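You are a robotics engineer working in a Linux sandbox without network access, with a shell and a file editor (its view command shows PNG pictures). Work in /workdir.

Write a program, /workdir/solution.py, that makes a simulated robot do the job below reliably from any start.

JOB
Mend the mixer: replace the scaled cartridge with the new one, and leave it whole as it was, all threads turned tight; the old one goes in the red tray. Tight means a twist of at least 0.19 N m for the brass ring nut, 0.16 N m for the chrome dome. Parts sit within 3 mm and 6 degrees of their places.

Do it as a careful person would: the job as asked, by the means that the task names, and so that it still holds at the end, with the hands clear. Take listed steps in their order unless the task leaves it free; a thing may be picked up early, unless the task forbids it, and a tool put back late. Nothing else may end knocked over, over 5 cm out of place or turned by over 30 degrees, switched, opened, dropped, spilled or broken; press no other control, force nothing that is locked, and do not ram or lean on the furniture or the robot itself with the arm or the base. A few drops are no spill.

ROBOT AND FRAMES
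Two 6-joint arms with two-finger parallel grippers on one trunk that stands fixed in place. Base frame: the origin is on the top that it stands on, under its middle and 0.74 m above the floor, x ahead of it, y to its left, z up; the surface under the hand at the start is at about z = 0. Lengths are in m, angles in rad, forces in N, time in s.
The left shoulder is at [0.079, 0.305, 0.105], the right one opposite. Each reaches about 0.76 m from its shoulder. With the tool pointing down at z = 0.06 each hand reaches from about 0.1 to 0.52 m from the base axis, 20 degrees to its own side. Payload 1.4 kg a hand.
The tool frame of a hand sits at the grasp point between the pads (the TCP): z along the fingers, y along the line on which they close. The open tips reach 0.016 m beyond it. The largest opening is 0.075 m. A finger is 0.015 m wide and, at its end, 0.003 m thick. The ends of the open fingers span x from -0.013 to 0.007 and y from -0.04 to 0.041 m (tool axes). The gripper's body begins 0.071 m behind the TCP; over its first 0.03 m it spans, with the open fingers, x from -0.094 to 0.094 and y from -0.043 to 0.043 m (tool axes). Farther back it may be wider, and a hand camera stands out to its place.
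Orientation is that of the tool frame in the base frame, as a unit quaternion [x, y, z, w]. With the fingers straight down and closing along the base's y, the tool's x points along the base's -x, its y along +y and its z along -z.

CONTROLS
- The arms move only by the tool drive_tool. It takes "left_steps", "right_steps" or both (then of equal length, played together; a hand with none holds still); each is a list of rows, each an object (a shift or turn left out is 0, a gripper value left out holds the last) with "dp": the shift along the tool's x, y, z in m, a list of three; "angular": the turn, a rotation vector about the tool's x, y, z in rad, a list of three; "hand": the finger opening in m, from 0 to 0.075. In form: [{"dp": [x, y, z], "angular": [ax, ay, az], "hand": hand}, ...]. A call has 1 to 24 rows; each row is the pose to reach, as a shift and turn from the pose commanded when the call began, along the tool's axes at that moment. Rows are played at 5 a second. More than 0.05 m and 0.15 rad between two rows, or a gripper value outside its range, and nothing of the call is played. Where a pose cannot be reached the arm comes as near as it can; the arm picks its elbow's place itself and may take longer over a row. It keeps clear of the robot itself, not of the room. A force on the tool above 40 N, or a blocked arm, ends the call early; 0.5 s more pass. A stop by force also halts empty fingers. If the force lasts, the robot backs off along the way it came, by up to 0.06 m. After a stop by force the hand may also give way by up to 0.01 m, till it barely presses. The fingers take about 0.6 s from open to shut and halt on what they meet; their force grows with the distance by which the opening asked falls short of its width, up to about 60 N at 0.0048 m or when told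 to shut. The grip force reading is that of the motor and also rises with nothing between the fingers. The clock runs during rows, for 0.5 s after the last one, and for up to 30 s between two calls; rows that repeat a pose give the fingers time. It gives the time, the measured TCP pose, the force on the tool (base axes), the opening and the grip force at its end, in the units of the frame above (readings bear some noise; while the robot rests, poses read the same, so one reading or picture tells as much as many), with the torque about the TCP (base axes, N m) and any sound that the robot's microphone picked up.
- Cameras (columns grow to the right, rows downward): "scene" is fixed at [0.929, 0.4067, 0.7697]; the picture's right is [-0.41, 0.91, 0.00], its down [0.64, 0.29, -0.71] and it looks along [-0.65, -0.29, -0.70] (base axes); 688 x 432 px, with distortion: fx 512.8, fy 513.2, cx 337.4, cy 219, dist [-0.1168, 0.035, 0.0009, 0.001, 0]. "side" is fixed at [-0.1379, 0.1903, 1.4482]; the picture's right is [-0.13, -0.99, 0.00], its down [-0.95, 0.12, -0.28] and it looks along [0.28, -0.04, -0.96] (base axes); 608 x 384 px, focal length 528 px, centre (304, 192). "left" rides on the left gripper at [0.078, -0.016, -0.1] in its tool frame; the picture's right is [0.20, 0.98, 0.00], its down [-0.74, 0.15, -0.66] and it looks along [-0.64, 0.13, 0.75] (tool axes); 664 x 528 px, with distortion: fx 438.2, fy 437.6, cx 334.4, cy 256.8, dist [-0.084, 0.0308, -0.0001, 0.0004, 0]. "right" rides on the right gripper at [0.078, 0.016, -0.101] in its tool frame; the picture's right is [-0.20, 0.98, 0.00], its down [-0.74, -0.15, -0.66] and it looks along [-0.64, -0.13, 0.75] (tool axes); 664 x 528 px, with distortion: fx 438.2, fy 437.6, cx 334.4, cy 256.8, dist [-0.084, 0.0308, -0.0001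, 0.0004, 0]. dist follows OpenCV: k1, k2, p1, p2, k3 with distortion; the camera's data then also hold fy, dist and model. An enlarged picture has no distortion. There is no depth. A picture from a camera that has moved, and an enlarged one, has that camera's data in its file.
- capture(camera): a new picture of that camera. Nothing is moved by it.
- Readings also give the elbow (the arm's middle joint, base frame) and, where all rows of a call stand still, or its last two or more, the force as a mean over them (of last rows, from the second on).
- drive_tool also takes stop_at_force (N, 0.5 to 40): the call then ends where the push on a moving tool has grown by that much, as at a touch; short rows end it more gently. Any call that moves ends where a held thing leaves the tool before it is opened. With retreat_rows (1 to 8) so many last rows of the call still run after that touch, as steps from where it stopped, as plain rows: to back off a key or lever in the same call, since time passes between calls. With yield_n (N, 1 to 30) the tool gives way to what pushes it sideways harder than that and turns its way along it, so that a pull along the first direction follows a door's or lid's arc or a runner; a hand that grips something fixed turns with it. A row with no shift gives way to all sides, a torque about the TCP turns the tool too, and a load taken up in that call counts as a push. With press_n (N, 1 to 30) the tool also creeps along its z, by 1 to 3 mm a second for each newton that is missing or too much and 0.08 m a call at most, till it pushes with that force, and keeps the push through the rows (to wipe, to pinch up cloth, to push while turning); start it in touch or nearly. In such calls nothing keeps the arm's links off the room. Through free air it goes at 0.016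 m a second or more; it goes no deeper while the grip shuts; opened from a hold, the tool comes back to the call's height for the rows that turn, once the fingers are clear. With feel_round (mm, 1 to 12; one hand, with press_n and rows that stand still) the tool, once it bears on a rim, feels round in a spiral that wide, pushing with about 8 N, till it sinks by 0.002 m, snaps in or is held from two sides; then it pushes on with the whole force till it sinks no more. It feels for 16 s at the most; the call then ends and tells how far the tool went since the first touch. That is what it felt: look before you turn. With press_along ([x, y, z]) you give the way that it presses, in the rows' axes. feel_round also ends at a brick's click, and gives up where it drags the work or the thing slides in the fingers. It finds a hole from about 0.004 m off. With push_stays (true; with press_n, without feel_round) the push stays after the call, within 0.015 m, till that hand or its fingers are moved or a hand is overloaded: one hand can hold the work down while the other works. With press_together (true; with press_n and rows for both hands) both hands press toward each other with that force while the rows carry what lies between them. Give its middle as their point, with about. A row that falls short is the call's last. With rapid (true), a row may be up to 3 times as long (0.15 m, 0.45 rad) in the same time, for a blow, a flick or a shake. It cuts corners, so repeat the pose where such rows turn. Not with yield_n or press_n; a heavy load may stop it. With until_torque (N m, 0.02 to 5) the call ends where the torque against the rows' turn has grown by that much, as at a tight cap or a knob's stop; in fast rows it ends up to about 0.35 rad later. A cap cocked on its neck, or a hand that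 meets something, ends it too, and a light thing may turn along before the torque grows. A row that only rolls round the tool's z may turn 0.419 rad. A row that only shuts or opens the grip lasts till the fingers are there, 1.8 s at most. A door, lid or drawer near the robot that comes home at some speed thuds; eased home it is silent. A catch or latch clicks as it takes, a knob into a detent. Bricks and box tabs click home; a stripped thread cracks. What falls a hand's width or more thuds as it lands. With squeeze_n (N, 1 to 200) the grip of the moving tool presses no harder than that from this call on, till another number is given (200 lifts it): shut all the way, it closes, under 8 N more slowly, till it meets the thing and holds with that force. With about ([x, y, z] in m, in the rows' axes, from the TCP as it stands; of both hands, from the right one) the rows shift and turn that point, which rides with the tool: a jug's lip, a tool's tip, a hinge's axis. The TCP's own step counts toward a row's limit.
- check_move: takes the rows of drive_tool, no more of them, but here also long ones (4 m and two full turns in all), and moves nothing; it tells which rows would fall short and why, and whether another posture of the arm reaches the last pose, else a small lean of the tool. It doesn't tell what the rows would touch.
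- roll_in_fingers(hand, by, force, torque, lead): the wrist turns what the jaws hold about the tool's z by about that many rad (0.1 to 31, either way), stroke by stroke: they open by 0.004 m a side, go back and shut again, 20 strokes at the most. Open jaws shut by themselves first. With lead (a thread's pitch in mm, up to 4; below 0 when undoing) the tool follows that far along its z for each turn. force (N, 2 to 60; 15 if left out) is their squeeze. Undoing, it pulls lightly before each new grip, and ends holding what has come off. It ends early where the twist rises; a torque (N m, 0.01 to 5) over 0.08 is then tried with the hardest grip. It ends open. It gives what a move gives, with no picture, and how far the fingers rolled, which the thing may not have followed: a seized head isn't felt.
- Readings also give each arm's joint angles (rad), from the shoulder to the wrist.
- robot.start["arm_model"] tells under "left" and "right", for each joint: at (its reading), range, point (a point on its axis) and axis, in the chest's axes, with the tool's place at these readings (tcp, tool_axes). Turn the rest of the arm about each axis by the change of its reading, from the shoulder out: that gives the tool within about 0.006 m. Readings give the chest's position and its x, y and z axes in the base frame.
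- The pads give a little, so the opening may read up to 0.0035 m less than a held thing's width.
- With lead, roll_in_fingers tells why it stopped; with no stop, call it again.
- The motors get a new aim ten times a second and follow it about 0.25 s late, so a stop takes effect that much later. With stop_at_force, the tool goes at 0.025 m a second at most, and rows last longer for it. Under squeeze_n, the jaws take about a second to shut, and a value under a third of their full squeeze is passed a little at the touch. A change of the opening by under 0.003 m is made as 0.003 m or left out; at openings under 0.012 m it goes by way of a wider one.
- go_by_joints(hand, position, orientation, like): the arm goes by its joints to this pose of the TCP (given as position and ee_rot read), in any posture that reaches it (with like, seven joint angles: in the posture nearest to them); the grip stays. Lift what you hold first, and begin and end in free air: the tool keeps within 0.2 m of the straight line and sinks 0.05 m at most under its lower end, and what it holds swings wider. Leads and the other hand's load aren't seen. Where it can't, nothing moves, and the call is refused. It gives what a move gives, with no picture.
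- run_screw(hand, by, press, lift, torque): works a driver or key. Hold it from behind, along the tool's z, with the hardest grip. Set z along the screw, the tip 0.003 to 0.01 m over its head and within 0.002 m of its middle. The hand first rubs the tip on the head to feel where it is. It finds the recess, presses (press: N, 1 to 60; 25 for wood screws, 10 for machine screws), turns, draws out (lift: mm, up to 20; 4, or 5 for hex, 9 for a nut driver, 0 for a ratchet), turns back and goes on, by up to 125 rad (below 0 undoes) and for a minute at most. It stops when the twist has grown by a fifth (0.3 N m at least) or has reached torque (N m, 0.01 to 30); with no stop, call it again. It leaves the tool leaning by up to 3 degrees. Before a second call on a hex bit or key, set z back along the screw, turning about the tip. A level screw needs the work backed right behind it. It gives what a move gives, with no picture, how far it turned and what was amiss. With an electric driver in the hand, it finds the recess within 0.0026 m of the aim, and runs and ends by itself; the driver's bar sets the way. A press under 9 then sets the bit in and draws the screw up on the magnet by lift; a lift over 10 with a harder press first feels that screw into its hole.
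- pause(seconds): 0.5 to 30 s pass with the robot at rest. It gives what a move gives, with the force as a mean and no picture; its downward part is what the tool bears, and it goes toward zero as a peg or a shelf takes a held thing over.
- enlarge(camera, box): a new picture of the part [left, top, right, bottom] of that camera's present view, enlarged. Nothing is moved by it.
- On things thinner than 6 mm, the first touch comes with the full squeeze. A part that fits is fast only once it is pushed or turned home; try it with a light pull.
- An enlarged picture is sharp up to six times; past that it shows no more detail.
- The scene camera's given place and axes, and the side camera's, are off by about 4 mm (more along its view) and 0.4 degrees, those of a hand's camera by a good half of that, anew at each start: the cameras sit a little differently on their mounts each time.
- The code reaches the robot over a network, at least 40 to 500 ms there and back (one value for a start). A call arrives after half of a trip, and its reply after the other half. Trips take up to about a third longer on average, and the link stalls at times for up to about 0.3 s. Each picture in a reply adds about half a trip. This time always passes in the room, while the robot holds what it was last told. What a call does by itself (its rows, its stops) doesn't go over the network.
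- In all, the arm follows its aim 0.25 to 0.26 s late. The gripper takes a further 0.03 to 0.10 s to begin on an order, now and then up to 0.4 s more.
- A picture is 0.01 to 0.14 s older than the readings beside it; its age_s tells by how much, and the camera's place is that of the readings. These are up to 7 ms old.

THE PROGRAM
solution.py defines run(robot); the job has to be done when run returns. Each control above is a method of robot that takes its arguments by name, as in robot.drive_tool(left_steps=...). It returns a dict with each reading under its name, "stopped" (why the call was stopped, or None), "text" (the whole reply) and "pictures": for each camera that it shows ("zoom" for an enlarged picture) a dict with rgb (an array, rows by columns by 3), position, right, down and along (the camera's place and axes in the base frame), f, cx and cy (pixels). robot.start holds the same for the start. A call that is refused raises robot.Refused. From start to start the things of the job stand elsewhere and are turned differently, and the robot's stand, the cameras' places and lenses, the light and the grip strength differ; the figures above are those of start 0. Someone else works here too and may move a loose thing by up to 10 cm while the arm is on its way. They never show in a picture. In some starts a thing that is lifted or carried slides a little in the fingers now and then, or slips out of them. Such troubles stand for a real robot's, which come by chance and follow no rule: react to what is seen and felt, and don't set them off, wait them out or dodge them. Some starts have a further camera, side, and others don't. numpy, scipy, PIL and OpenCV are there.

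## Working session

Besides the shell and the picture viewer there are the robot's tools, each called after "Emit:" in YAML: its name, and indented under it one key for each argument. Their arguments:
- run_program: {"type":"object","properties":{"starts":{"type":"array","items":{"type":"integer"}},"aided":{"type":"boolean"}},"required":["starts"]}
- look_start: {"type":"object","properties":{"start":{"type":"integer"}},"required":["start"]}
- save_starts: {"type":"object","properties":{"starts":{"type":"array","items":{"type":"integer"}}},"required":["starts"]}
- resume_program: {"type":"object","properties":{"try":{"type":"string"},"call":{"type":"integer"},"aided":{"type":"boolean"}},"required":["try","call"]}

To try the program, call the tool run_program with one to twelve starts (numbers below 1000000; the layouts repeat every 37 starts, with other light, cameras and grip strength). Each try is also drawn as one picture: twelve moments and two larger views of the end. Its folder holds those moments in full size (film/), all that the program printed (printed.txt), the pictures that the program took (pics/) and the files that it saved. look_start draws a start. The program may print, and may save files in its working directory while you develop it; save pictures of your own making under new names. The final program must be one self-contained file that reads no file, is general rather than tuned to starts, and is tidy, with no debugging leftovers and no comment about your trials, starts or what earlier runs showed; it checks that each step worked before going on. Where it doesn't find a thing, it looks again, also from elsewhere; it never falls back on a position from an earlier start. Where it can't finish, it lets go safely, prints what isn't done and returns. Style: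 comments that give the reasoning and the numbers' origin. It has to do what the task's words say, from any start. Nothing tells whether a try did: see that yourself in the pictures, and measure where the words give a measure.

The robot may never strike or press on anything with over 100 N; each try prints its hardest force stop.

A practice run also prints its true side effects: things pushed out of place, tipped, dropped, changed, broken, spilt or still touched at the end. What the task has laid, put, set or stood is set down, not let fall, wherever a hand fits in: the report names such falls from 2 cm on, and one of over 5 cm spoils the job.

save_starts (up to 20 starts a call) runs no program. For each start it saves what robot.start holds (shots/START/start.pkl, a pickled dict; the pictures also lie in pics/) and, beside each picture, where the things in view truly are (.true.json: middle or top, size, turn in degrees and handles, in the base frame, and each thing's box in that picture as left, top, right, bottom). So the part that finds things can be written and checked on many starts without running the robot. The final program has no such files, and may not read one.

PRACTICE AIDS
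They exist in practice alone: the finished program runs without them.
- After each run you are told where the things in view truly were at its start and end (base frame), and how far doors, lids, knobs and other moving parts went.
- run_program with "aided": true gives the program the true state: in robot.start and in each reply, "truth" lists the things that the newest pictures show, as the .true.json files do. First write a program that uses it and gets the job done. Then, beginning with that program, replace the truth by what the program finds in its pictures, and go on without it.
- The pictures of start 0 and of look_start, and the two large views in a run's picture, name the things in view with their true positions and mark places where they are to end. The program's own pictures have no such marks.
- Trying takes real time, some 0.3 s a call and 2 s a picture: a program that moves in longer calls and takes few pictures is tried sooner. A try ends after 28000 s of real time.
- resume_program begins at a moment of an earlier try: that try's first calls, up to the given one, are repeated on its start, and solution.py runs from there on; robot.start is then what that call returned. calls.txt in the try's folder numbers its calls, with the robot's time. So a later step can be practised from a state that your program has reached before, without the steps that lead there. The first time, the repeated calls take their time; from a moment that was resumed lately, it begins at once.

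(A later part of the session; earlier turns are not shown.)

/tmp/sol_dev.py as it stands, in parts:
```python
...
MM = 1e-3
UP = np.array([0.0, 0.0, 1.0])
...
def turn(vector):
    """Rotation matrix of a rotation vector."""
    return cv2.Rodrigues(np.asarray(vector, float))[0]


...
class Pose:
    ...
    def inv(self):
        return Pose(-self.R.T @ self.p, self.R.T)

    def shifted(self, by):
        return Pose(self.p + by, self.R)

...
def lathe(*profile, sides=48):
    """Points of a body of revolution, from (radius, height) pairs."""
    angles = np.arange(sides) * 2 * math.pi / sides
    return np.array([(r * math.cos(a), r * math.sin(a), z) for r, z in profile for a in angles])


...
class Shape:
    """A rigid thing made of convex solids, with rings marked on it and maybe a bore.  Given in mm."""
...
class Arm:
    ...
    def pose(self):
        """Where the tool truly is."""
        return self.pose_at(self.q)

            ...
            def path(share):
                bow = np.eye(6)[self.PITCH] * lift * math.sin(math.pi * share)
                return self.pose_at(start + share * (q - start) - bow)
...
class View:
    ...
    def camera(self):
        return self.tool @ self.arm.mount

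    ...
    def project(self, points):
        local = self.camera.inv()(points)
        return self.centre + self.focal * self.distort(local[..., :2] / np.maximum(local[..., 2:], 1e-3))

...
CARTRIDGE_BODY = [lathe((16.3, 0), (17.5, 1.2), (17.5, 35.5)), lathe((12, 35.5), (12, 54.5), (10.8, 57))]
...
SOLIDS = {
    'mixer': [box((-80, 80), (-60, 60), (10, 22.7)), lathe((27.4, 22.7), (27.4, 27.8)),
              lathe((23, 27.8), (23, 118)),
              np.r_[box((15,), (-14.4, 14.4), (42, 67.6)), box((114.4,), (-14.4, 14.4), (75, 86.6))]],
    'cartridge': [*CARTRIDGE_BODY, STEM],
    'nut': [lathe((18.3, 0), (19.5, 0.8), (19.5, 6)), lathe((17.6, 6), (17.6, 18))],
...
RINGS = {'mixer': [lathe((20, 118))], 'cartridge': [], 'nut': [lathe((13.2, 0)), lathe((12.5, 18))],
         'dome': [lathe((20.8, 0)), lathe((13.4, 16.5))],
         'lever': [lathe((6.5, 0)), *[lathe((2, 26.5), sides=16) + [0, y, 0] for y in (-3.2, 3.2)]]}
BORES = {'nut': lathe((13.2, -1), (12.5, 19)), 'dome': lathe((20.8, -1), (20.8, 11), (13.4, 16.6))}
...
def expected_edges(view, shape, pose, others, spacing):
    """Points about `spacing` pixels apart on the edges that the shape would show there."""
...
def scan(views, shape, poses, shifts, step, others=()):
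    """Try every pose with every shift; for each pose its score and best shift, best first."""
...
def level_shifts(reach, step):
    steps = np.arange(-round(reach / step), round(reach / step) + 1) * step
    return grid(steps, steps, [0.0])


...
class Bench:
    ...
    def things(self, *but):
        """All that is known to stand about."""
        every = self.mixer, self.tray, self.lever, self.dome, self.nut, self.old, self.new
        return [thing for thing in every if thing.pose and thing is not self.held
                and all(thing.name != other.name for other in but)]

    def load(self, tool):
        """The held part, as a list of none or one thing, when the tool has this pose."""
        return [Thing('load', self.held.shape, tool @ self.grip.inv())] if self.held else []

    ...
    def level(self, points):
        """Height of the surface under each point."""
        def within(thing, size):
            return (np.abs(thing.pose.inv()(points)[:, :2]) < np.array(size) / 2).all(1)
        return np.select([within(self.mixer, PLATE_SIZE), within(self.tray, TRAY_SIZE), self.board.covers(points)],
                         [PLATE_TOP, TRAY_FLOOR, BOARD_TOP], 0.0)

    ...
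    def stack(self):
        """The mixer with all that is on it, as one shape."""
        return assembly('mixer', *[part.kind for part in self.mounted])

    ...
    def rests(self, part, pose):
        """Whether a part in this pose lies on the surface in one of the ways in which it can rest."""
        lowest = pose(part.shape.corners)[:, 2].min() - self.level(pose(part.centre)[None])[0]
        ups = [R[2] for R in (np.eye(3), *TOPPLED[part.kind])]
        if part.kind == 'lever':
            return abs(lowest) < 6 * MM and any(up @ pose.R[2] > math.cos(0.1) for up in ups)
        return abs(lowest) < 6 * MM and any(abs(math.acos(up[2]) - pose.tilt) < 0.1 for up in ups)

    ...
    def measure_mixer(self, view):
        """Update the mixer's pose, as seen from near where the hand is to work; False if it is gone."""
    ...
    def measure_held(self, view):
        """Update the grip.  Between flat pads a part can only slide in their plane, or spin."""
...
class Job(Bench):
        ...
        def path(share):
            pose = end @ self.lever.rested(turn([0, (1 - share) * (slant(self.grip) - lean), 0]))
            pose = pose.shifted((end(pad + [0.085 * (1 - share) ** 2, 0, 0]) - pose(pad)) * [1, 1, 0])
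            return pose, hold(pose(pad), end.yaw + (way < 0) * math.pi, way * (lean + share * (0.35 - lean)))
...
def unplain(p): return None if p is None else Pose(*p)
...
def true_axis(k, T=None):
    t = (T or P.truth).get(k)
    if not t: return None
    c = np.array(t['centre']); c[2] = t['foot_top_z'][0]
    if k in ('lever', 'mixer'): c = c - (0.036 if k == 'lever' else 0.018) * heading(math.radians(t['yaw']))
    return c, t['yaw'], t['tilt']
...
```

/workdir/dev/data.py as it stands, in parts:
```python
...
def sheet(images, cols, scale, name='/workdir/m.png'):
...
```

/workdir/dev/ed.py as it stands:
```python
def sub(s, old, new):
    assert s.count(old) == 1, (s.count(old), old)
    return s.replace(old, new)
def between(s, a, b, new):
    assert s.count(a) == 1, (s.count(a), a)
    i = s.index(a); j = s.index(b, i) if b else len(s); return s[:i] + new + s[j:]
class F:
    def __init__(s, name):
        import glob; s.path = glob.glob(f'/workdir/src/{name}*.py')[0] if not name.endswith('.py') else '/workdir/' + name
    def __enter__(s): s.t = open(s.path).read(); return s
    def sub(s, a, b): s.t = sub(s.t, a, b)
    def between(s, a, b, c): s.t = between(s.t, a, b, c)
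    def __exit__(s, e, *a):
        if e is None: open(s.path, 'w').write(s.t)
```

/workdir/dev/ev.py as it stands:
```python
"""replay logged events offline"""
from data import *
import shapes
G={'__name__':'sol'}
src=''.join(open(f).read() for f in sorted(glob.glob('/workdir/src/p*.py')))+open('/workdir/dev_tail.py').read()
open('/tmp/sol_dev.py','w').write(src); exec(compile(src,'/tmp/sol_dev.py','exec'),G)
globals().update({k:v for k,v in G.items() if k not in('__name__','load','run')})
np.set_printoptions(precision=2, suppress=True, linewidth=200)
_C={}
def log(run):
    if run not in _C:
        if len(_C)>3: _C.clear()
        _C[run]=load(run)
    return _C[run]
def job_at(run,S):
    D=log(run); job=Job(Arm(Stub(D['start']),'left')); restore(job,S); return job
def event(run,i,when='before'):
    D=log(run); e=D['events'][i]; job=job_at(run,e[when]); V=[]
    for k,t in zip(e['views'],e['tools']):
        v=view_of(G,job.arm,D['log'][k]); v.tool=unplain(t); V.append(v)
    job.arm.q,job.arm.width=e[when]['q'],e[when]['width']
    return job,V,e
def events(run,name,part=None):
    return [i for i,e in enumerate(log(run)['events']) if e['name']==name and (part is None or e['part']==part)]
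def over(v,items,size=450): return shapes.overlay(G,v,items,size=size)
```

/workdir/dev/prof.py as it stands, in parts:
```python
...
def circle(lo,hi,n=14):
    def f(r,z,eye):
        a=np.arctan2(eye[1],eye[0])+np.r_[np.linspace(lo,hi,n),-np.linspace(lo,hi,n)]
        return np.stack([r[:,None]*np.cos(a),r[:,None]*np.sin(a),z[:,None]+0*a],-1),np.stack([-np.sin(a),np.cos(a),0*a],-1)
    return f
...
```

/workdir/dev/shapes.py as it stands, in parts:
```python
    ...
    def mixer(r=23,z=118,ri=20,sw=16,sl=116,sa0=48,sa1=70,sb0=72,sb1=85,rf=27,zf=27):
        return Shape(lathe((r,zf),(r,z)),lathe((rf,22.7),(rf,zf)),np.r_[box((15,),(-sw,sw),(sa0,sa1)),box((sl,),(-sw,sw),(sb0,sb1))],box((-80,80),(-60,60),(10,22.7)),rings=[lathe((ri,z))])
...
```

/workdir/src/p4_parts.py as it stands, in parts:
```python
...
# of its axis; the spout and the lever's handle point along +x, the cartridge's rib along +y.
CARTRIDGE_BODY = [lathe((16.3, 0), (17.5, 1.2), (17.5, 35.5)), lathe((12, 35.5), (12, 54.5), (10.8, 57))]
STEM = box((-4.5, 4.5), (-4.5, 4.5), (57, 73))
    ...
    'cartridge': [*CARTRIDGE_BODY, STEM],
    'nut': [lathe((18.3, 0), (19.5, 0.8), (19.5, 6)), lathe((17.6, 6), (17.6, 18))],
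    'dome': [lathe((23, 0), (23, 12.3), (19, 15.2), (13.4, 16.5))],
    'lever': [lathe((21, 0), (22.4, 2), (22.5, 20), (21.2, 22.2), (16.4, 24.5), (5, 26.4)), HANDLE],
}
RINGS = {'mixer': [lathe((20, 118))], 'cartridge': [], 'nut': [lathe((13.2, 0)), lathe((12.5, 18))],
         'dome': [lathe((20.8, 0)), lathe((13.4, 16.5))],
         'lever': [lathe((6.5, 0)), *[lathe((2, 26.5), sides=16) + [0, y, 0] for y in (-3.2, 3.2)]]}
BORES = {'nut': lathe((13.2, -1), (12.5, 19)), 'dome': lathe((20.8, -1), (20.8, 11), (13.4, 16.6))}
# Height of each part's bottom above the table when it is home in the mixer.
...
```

```bash
cd /workdir/dev; cat > d53.py <<'E'
"""fit radial/height scale at fixed height"""
from ev import *
import os,sys
kind=sys.argv[1]; keys={'dome':['dome'],'nut':['nut'],'cartridge':['new','old'],'lever':['lever']}[kind]
C=[]
for r in sorted(os.path.basename(p) for p in glob.glob('/workdir/runs/04[01]_*')):
  n=0
  for i in events(r,'measure'):
    e=log(r)['events'][i]
    if e['part'] not in keys or not e['result'] or n>=(2 if kind=='cartridge' else 1): continue
    job,V,e=event(r,i); part=getattr(job,e['part']); v=V[0]; p0=unplain(e['after']['poses'][e['part']])
    if p0.tilt>0.05 or not job.rests(part,p0) or r=='040_start112' or v.distortion[0]==0: continue
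    sight=v.camera.p-p0(part.centre); sight/=sight[2]; pl=p0.shifted(sight*(job.level(p0.p[None])[0]-p0.p[2]))
    v.grain; v.rgb=None; C.append((v,pl,sight,job.things(part))); n+=1
print(kind,len(C))
def shape(sr,sz):
    S=np.array([sr,sr,sz]); sol=[*CARTRIDGE_BODY, lathe((5.3, 57), (5.3, 73), sides=24)] if kind=='cartridge' else SOLIDS[kind]
    return Shape(*[s*S for s in sol],rings=[s*S for s in RINGS[kind]],bore=BORES[kind]*S if kind in BORES else None)
for sz in (0.97,1,1.03,1.06,1.1) if kind!='cartridge' else (0.99,1,1.01,1.02,1.03):
    row=[]
    for sr in (0.99,1,1.01,1.02,1.03,1.04):
        sh=shape(sr,sz); row.append(np.mean([scan([v],sh,[pl],level_shifts(2.5*MM,0.35*MM),0.5*MM,o)[0][0] for v,pl,s,o in C]))
    print(sz,np.round(row,3).tolist(),flush=True)
E
(python d53.py dome > /tmp/a0 2>&1; python d53.py lever >> /tmp/a0 2>&1) & (python d53.py nut > /tmp/a1 2>&1; python d53.py cartridge >> /tmp/a1 2>&1); wait; cat /tmp/a0 /tmp/a1
```

```text
dome 22
0.97 [0.566, 0.609, 0.65, 0.683, 0.701, 0.702]
1 [0.578, 0.627, 0.674, 0.708, 0.718, 0.705]
1.03 [0.593, 0.637, 0.684, 0.714, 0.723, 0.697]
1.06 [0.599, 0.641, 0.682, 0.707, 0.703, 0.675]
1.1 [0.586, 0.622, 0.657, 0.673, 0.662, 0.627]
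lever 22
0.97 [0.595, 0.627, 0.642, 0.649, 0.623, 0.583]
1 [0.613, 0.642, 0.632, 0.638, 0.587, 0.555]
1.03 [0.621, 0.627, 0.614, 0.578, 0.544, 0.511]
1.06 [0.609, 0.604, 0.583, 0.546, 0.517, 0.494]
1.1 [0.583, 0.565, 0.542, 0.515, 0.487, 0.463]
nut 22
0.97 [0.559, 0.615, 0.658, 0.68, 0.694, 0.695]
1 [0.586, 0.629, 0.671, 0.694, 0.7, 0.691]
1.03 [0.6, 0.638, 0.664, 0.689, 0.692, 0.682]
1.06 [0.604, 0.635, 0.653, 0.666, 0.668, 0.659]
1.1 [0.598, 0.612, 0.625, 0.63, 0.626, 0.612]
cartridge 43
0.99 [0.496, 0.522, 0.545, 0.56, 0.562, 0.552]
1 [0.508, 0.535, 0.554, 0.562, 0.557, 0.543]
1.01 [0.52, 0.538, 0.55, 0.556, 0.548, 0.527]
1.02 [0.519, 0.537, 0.543, 0.543, 0.53, 0.509]
1.03 [0.513, 0.531, 0.531, 0.527, 0.512, 0.494]
```

```bash
cd /workdir/dev; cat > d54.py <<'E'
"""held part relative to mixer, at the look before fitting: truth minus mine"""
from ev import *
import os,sys,collections
R=collections.defaultdict(list)
for r in sorted(os.path.basename(p) for p in glob.glob('/workdir/runs/04[01]_*')):
  E=log(r)['events']
  for i,e in enumerate(E[:-1]):
    if e['name']=='measure_held' and E[i+1]['name']=='measure_mixer' and e['result'] and e['part'] in e['truth'] and 'mixer' in e['truth']:
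        job,V,e=event(r,i); k=e['part']; job.measure_held(V[0]); job.measure_mixer(V[0])
        a=true_axis(k,e['truth']); m=true_axis('mixer',e['truth']); rot=turn(-math.radians(m[1])*UP)
        T=rot@(a[0]-m[0]*[1,1,0]); M=job.mixer.pose.inv()((V[0].tool@job.grip.inv()).p)
        R[k].append([*(T-M)*1e3,job.mixer.pose.p[2]*1e3])
for k,v in R.items():
    v=np.array(v); print(k,len(v),'mean',v.mean(0),'sd',v.std(0))
E
python d54.py; python - <<'E'
from ed import *
with F('p4') as f:
    f.between('CARTRIDGE_BODY = ', 'STEM =', 'CARTRIDGE_BODY = [lathe((16.6, 0), (17.8, 1.2), (17.8, 35.5)), lathe((12.2, 35.5), (12.2, 54.5), (11, 57))]\n')
    f.between("    'nut': [lathe((18.3", "    'lever': [lathe((21, 0)", """    'nut': [lathe((18.8, 0), (20, 0.8), (20, 6)), lathe((18, 6), (18, 18))],
    'dome': [lathe((23.5, 0), (23.5, 12.5), (19.5, 15.5), (13.7, 16.8))],
""")
    f.sub("[lathe((13.2, 0)), lathe((12.5, 18))]", "[lathe((13.5, 0)), lathe((12.8, 18))]")
    f.sub("[lathe((20.8, 0)), lathe((13.4, 16.5))]", "[lathe((21.3, 0)), lathe((13.7, 16.8))]")
    f.sub("lathe((13.2, -1), (12.5, 19)), 'dome': lathe((20.8, -1), (20.8, 11), (13.4, 16.6))", "lathe((13.5, -1), (12.8, 19)), 'dome': lathe((21.3, -1), (21.3, 11.2), (13.7, 16.9))")
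E
python d54.py; grep -l flank d*.py
```

```text
new 23 mean [ 0.1   0.99 -1.91  0.04] sd [1.28 0.66 0.57 0.68]
nut 23 mean [1.07 0.05 0.06 2.22] sd [1.18 0.64 1.5  1.15]
dome 23 mean [-1.64 -0.16 -2.15  2.13] sd [1.18 0.52 1.36 0.98]
lever 24 mean [1.53 0.09 0.36 1.77] sd [1.44 0.71 1.05 0.76]
new 23 mean [ 1.3   1.17 -0.62  0.04] sd [1.23 0.65 0.57 0.69]
nut 23 mean [2.72 0.08 1.23 2.15] sd [0.98 1.11 1.3  1.23]
dome 23 mean [-0.25 -0.24 -1.13  1.75] sd [1.33 0.58 1.58 1.11]
lever 24 mean [ 0.76  0.17 -0.09  1.33] sd [1.41 0.69 0.74 0.49]
d20.py
d37.py
```

```bash
cd /workdir/dev; cat > d55.py <<'E'
from ev import *
tiles=[]
for r in ('040_start109','040_start113'):
  E=log(r)['events']
  for i,e in enumerate(E[:-1]):
    if e['name']=='measure_held' and E[i+1]['name']=='measure_mixer' and e['part'] in ('nut','new'):
        job,V,e=event(r,i); v=V[0]; job.measure_held(v); job.measure_mixer(v); load=job.load(v.tool)
        im=cv2.resize(v.rgb,None,fx=4,fy=4,interpolation=cv2.INTER_CUBIC); pts=[]
        for sh,po,ot in [(job.stack(),job.mixer.pose,load),(load[0].shape,load[0].pose,[])]:
            for u in v.project(expected_edges(v,sh,po,ot,2.5)[0]): cv2.circle(im,(int(u[0]*4+1.5),int(u[1]*4+1.5)),1,(255,0,255),-1)
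        c=(v.project(job.mixer.pose(0.125*UP))+v.project(load[0].pose(0.01*UP)))*2; x,y=int(max(c[0]-500,0)),int(max(c[1]-400,0))
        if e['part']=='nut' : tiles.append(im[y:y+850,x:x+1000]); print(job.mixer.pose.p[2])
sheet(tiles,2,0.85)
E
python d55.py
```

```text
0.002707348701888823
0.003020468367478338
```

View /workdir/m.png

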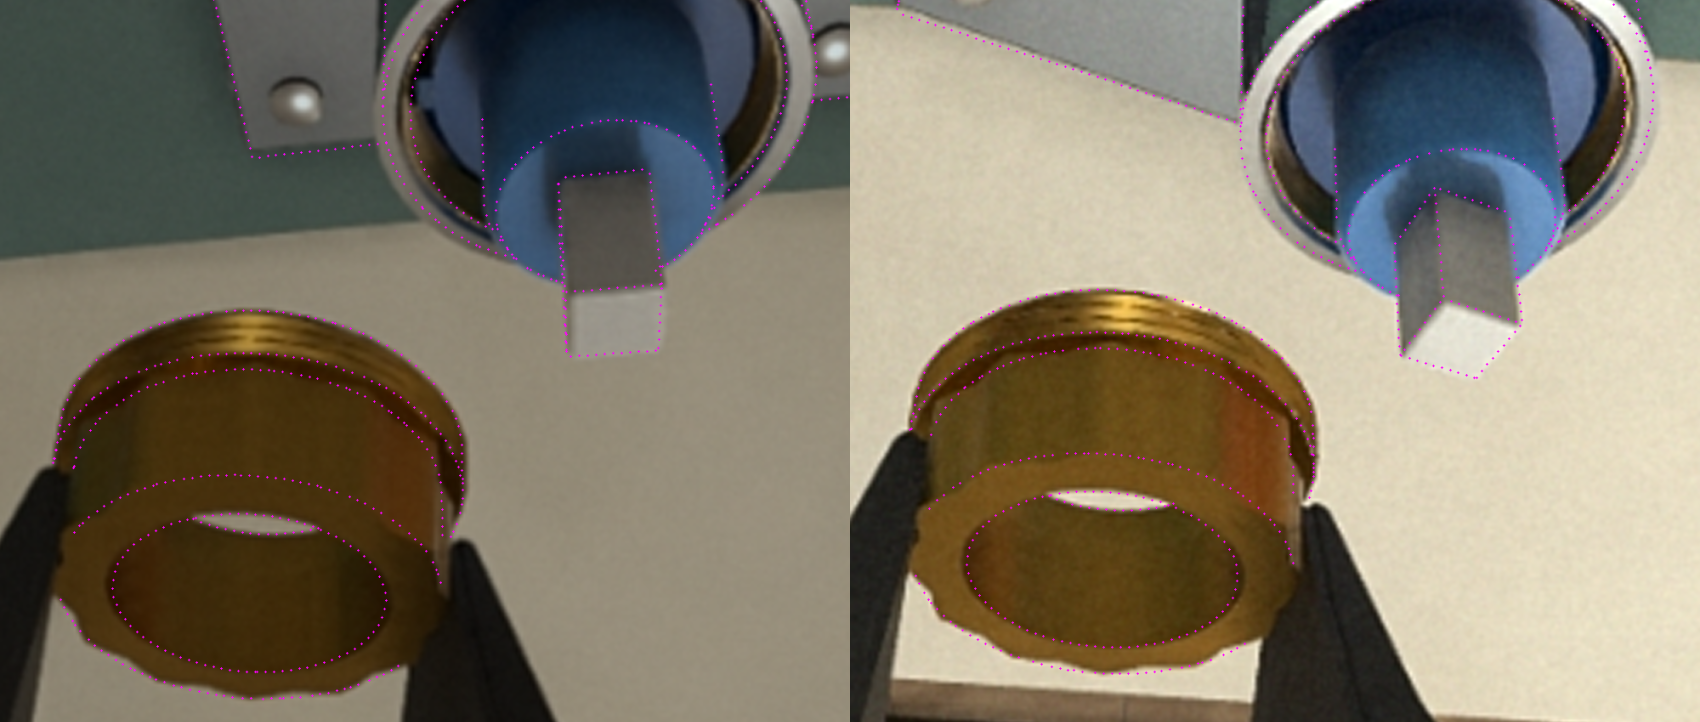

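```bash
cd /workdir; ls; wc -l src/*.py dev_tail.py build.py; cat build.py
```

```text
build.py
c1.py
c2.py
c3.py
dev
dev_common.py
dev_tail.py
lib1.py
lib2.py
m.png
m2.png
mk.py
mock.py
mont.py
old
pics
runs
shots
solution.py
src
start0
t1.py
tab.py
vis.py
x12.pkl
x13.pkl
x14.pkl
   681 src/p1_base.py
    54 src/p2_views.py
   177 src/p3_calib.py
   195 src/p4_parts.py
   493 src/p5_bench.py
   762 src/p6_job.py
   170 dev_tail.py
    12 build.py
  2544 total
"""build.py [final | RUN CHECKNAME]"""
import os, sys, glob, pickle, base64, zlib
src = ''.join(open(f).read() for f in sorted(glob.glob('/workdir/src/p*.py')))
if sys.argv[1:] != ['final']:
    tail = open('/workdir/dev_tail.py').read()
    if os.environ.get('DROPS'): tail = tail.replace('DROPS = lambda rng: {}', 'DROPS = lambda rng: ' + os.environ['DROPS'])
    if os.environ.get('STOP'): tail = tail.replace('STOP = 99', 'STOP = ' + os.environ['STOP'])
    if len(sys.argv) > 2:
        D = pickle.load(open(f'/workdir/runs/{sys.argv[1]}/log.pkl', 'rb')); n, S = D['checks'][sys.argv[2]]
        tail = tail.replace('CHECK = None', 'CHECK = ' + repr(base64.b64encode(zlib.compress(pickle.dumps(S))).decode())); print('resume at call', n)
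    src += tail
compile(src, 'solution.py', 'exec'); open('/workdir/solution.py', 'w').write(src)
```

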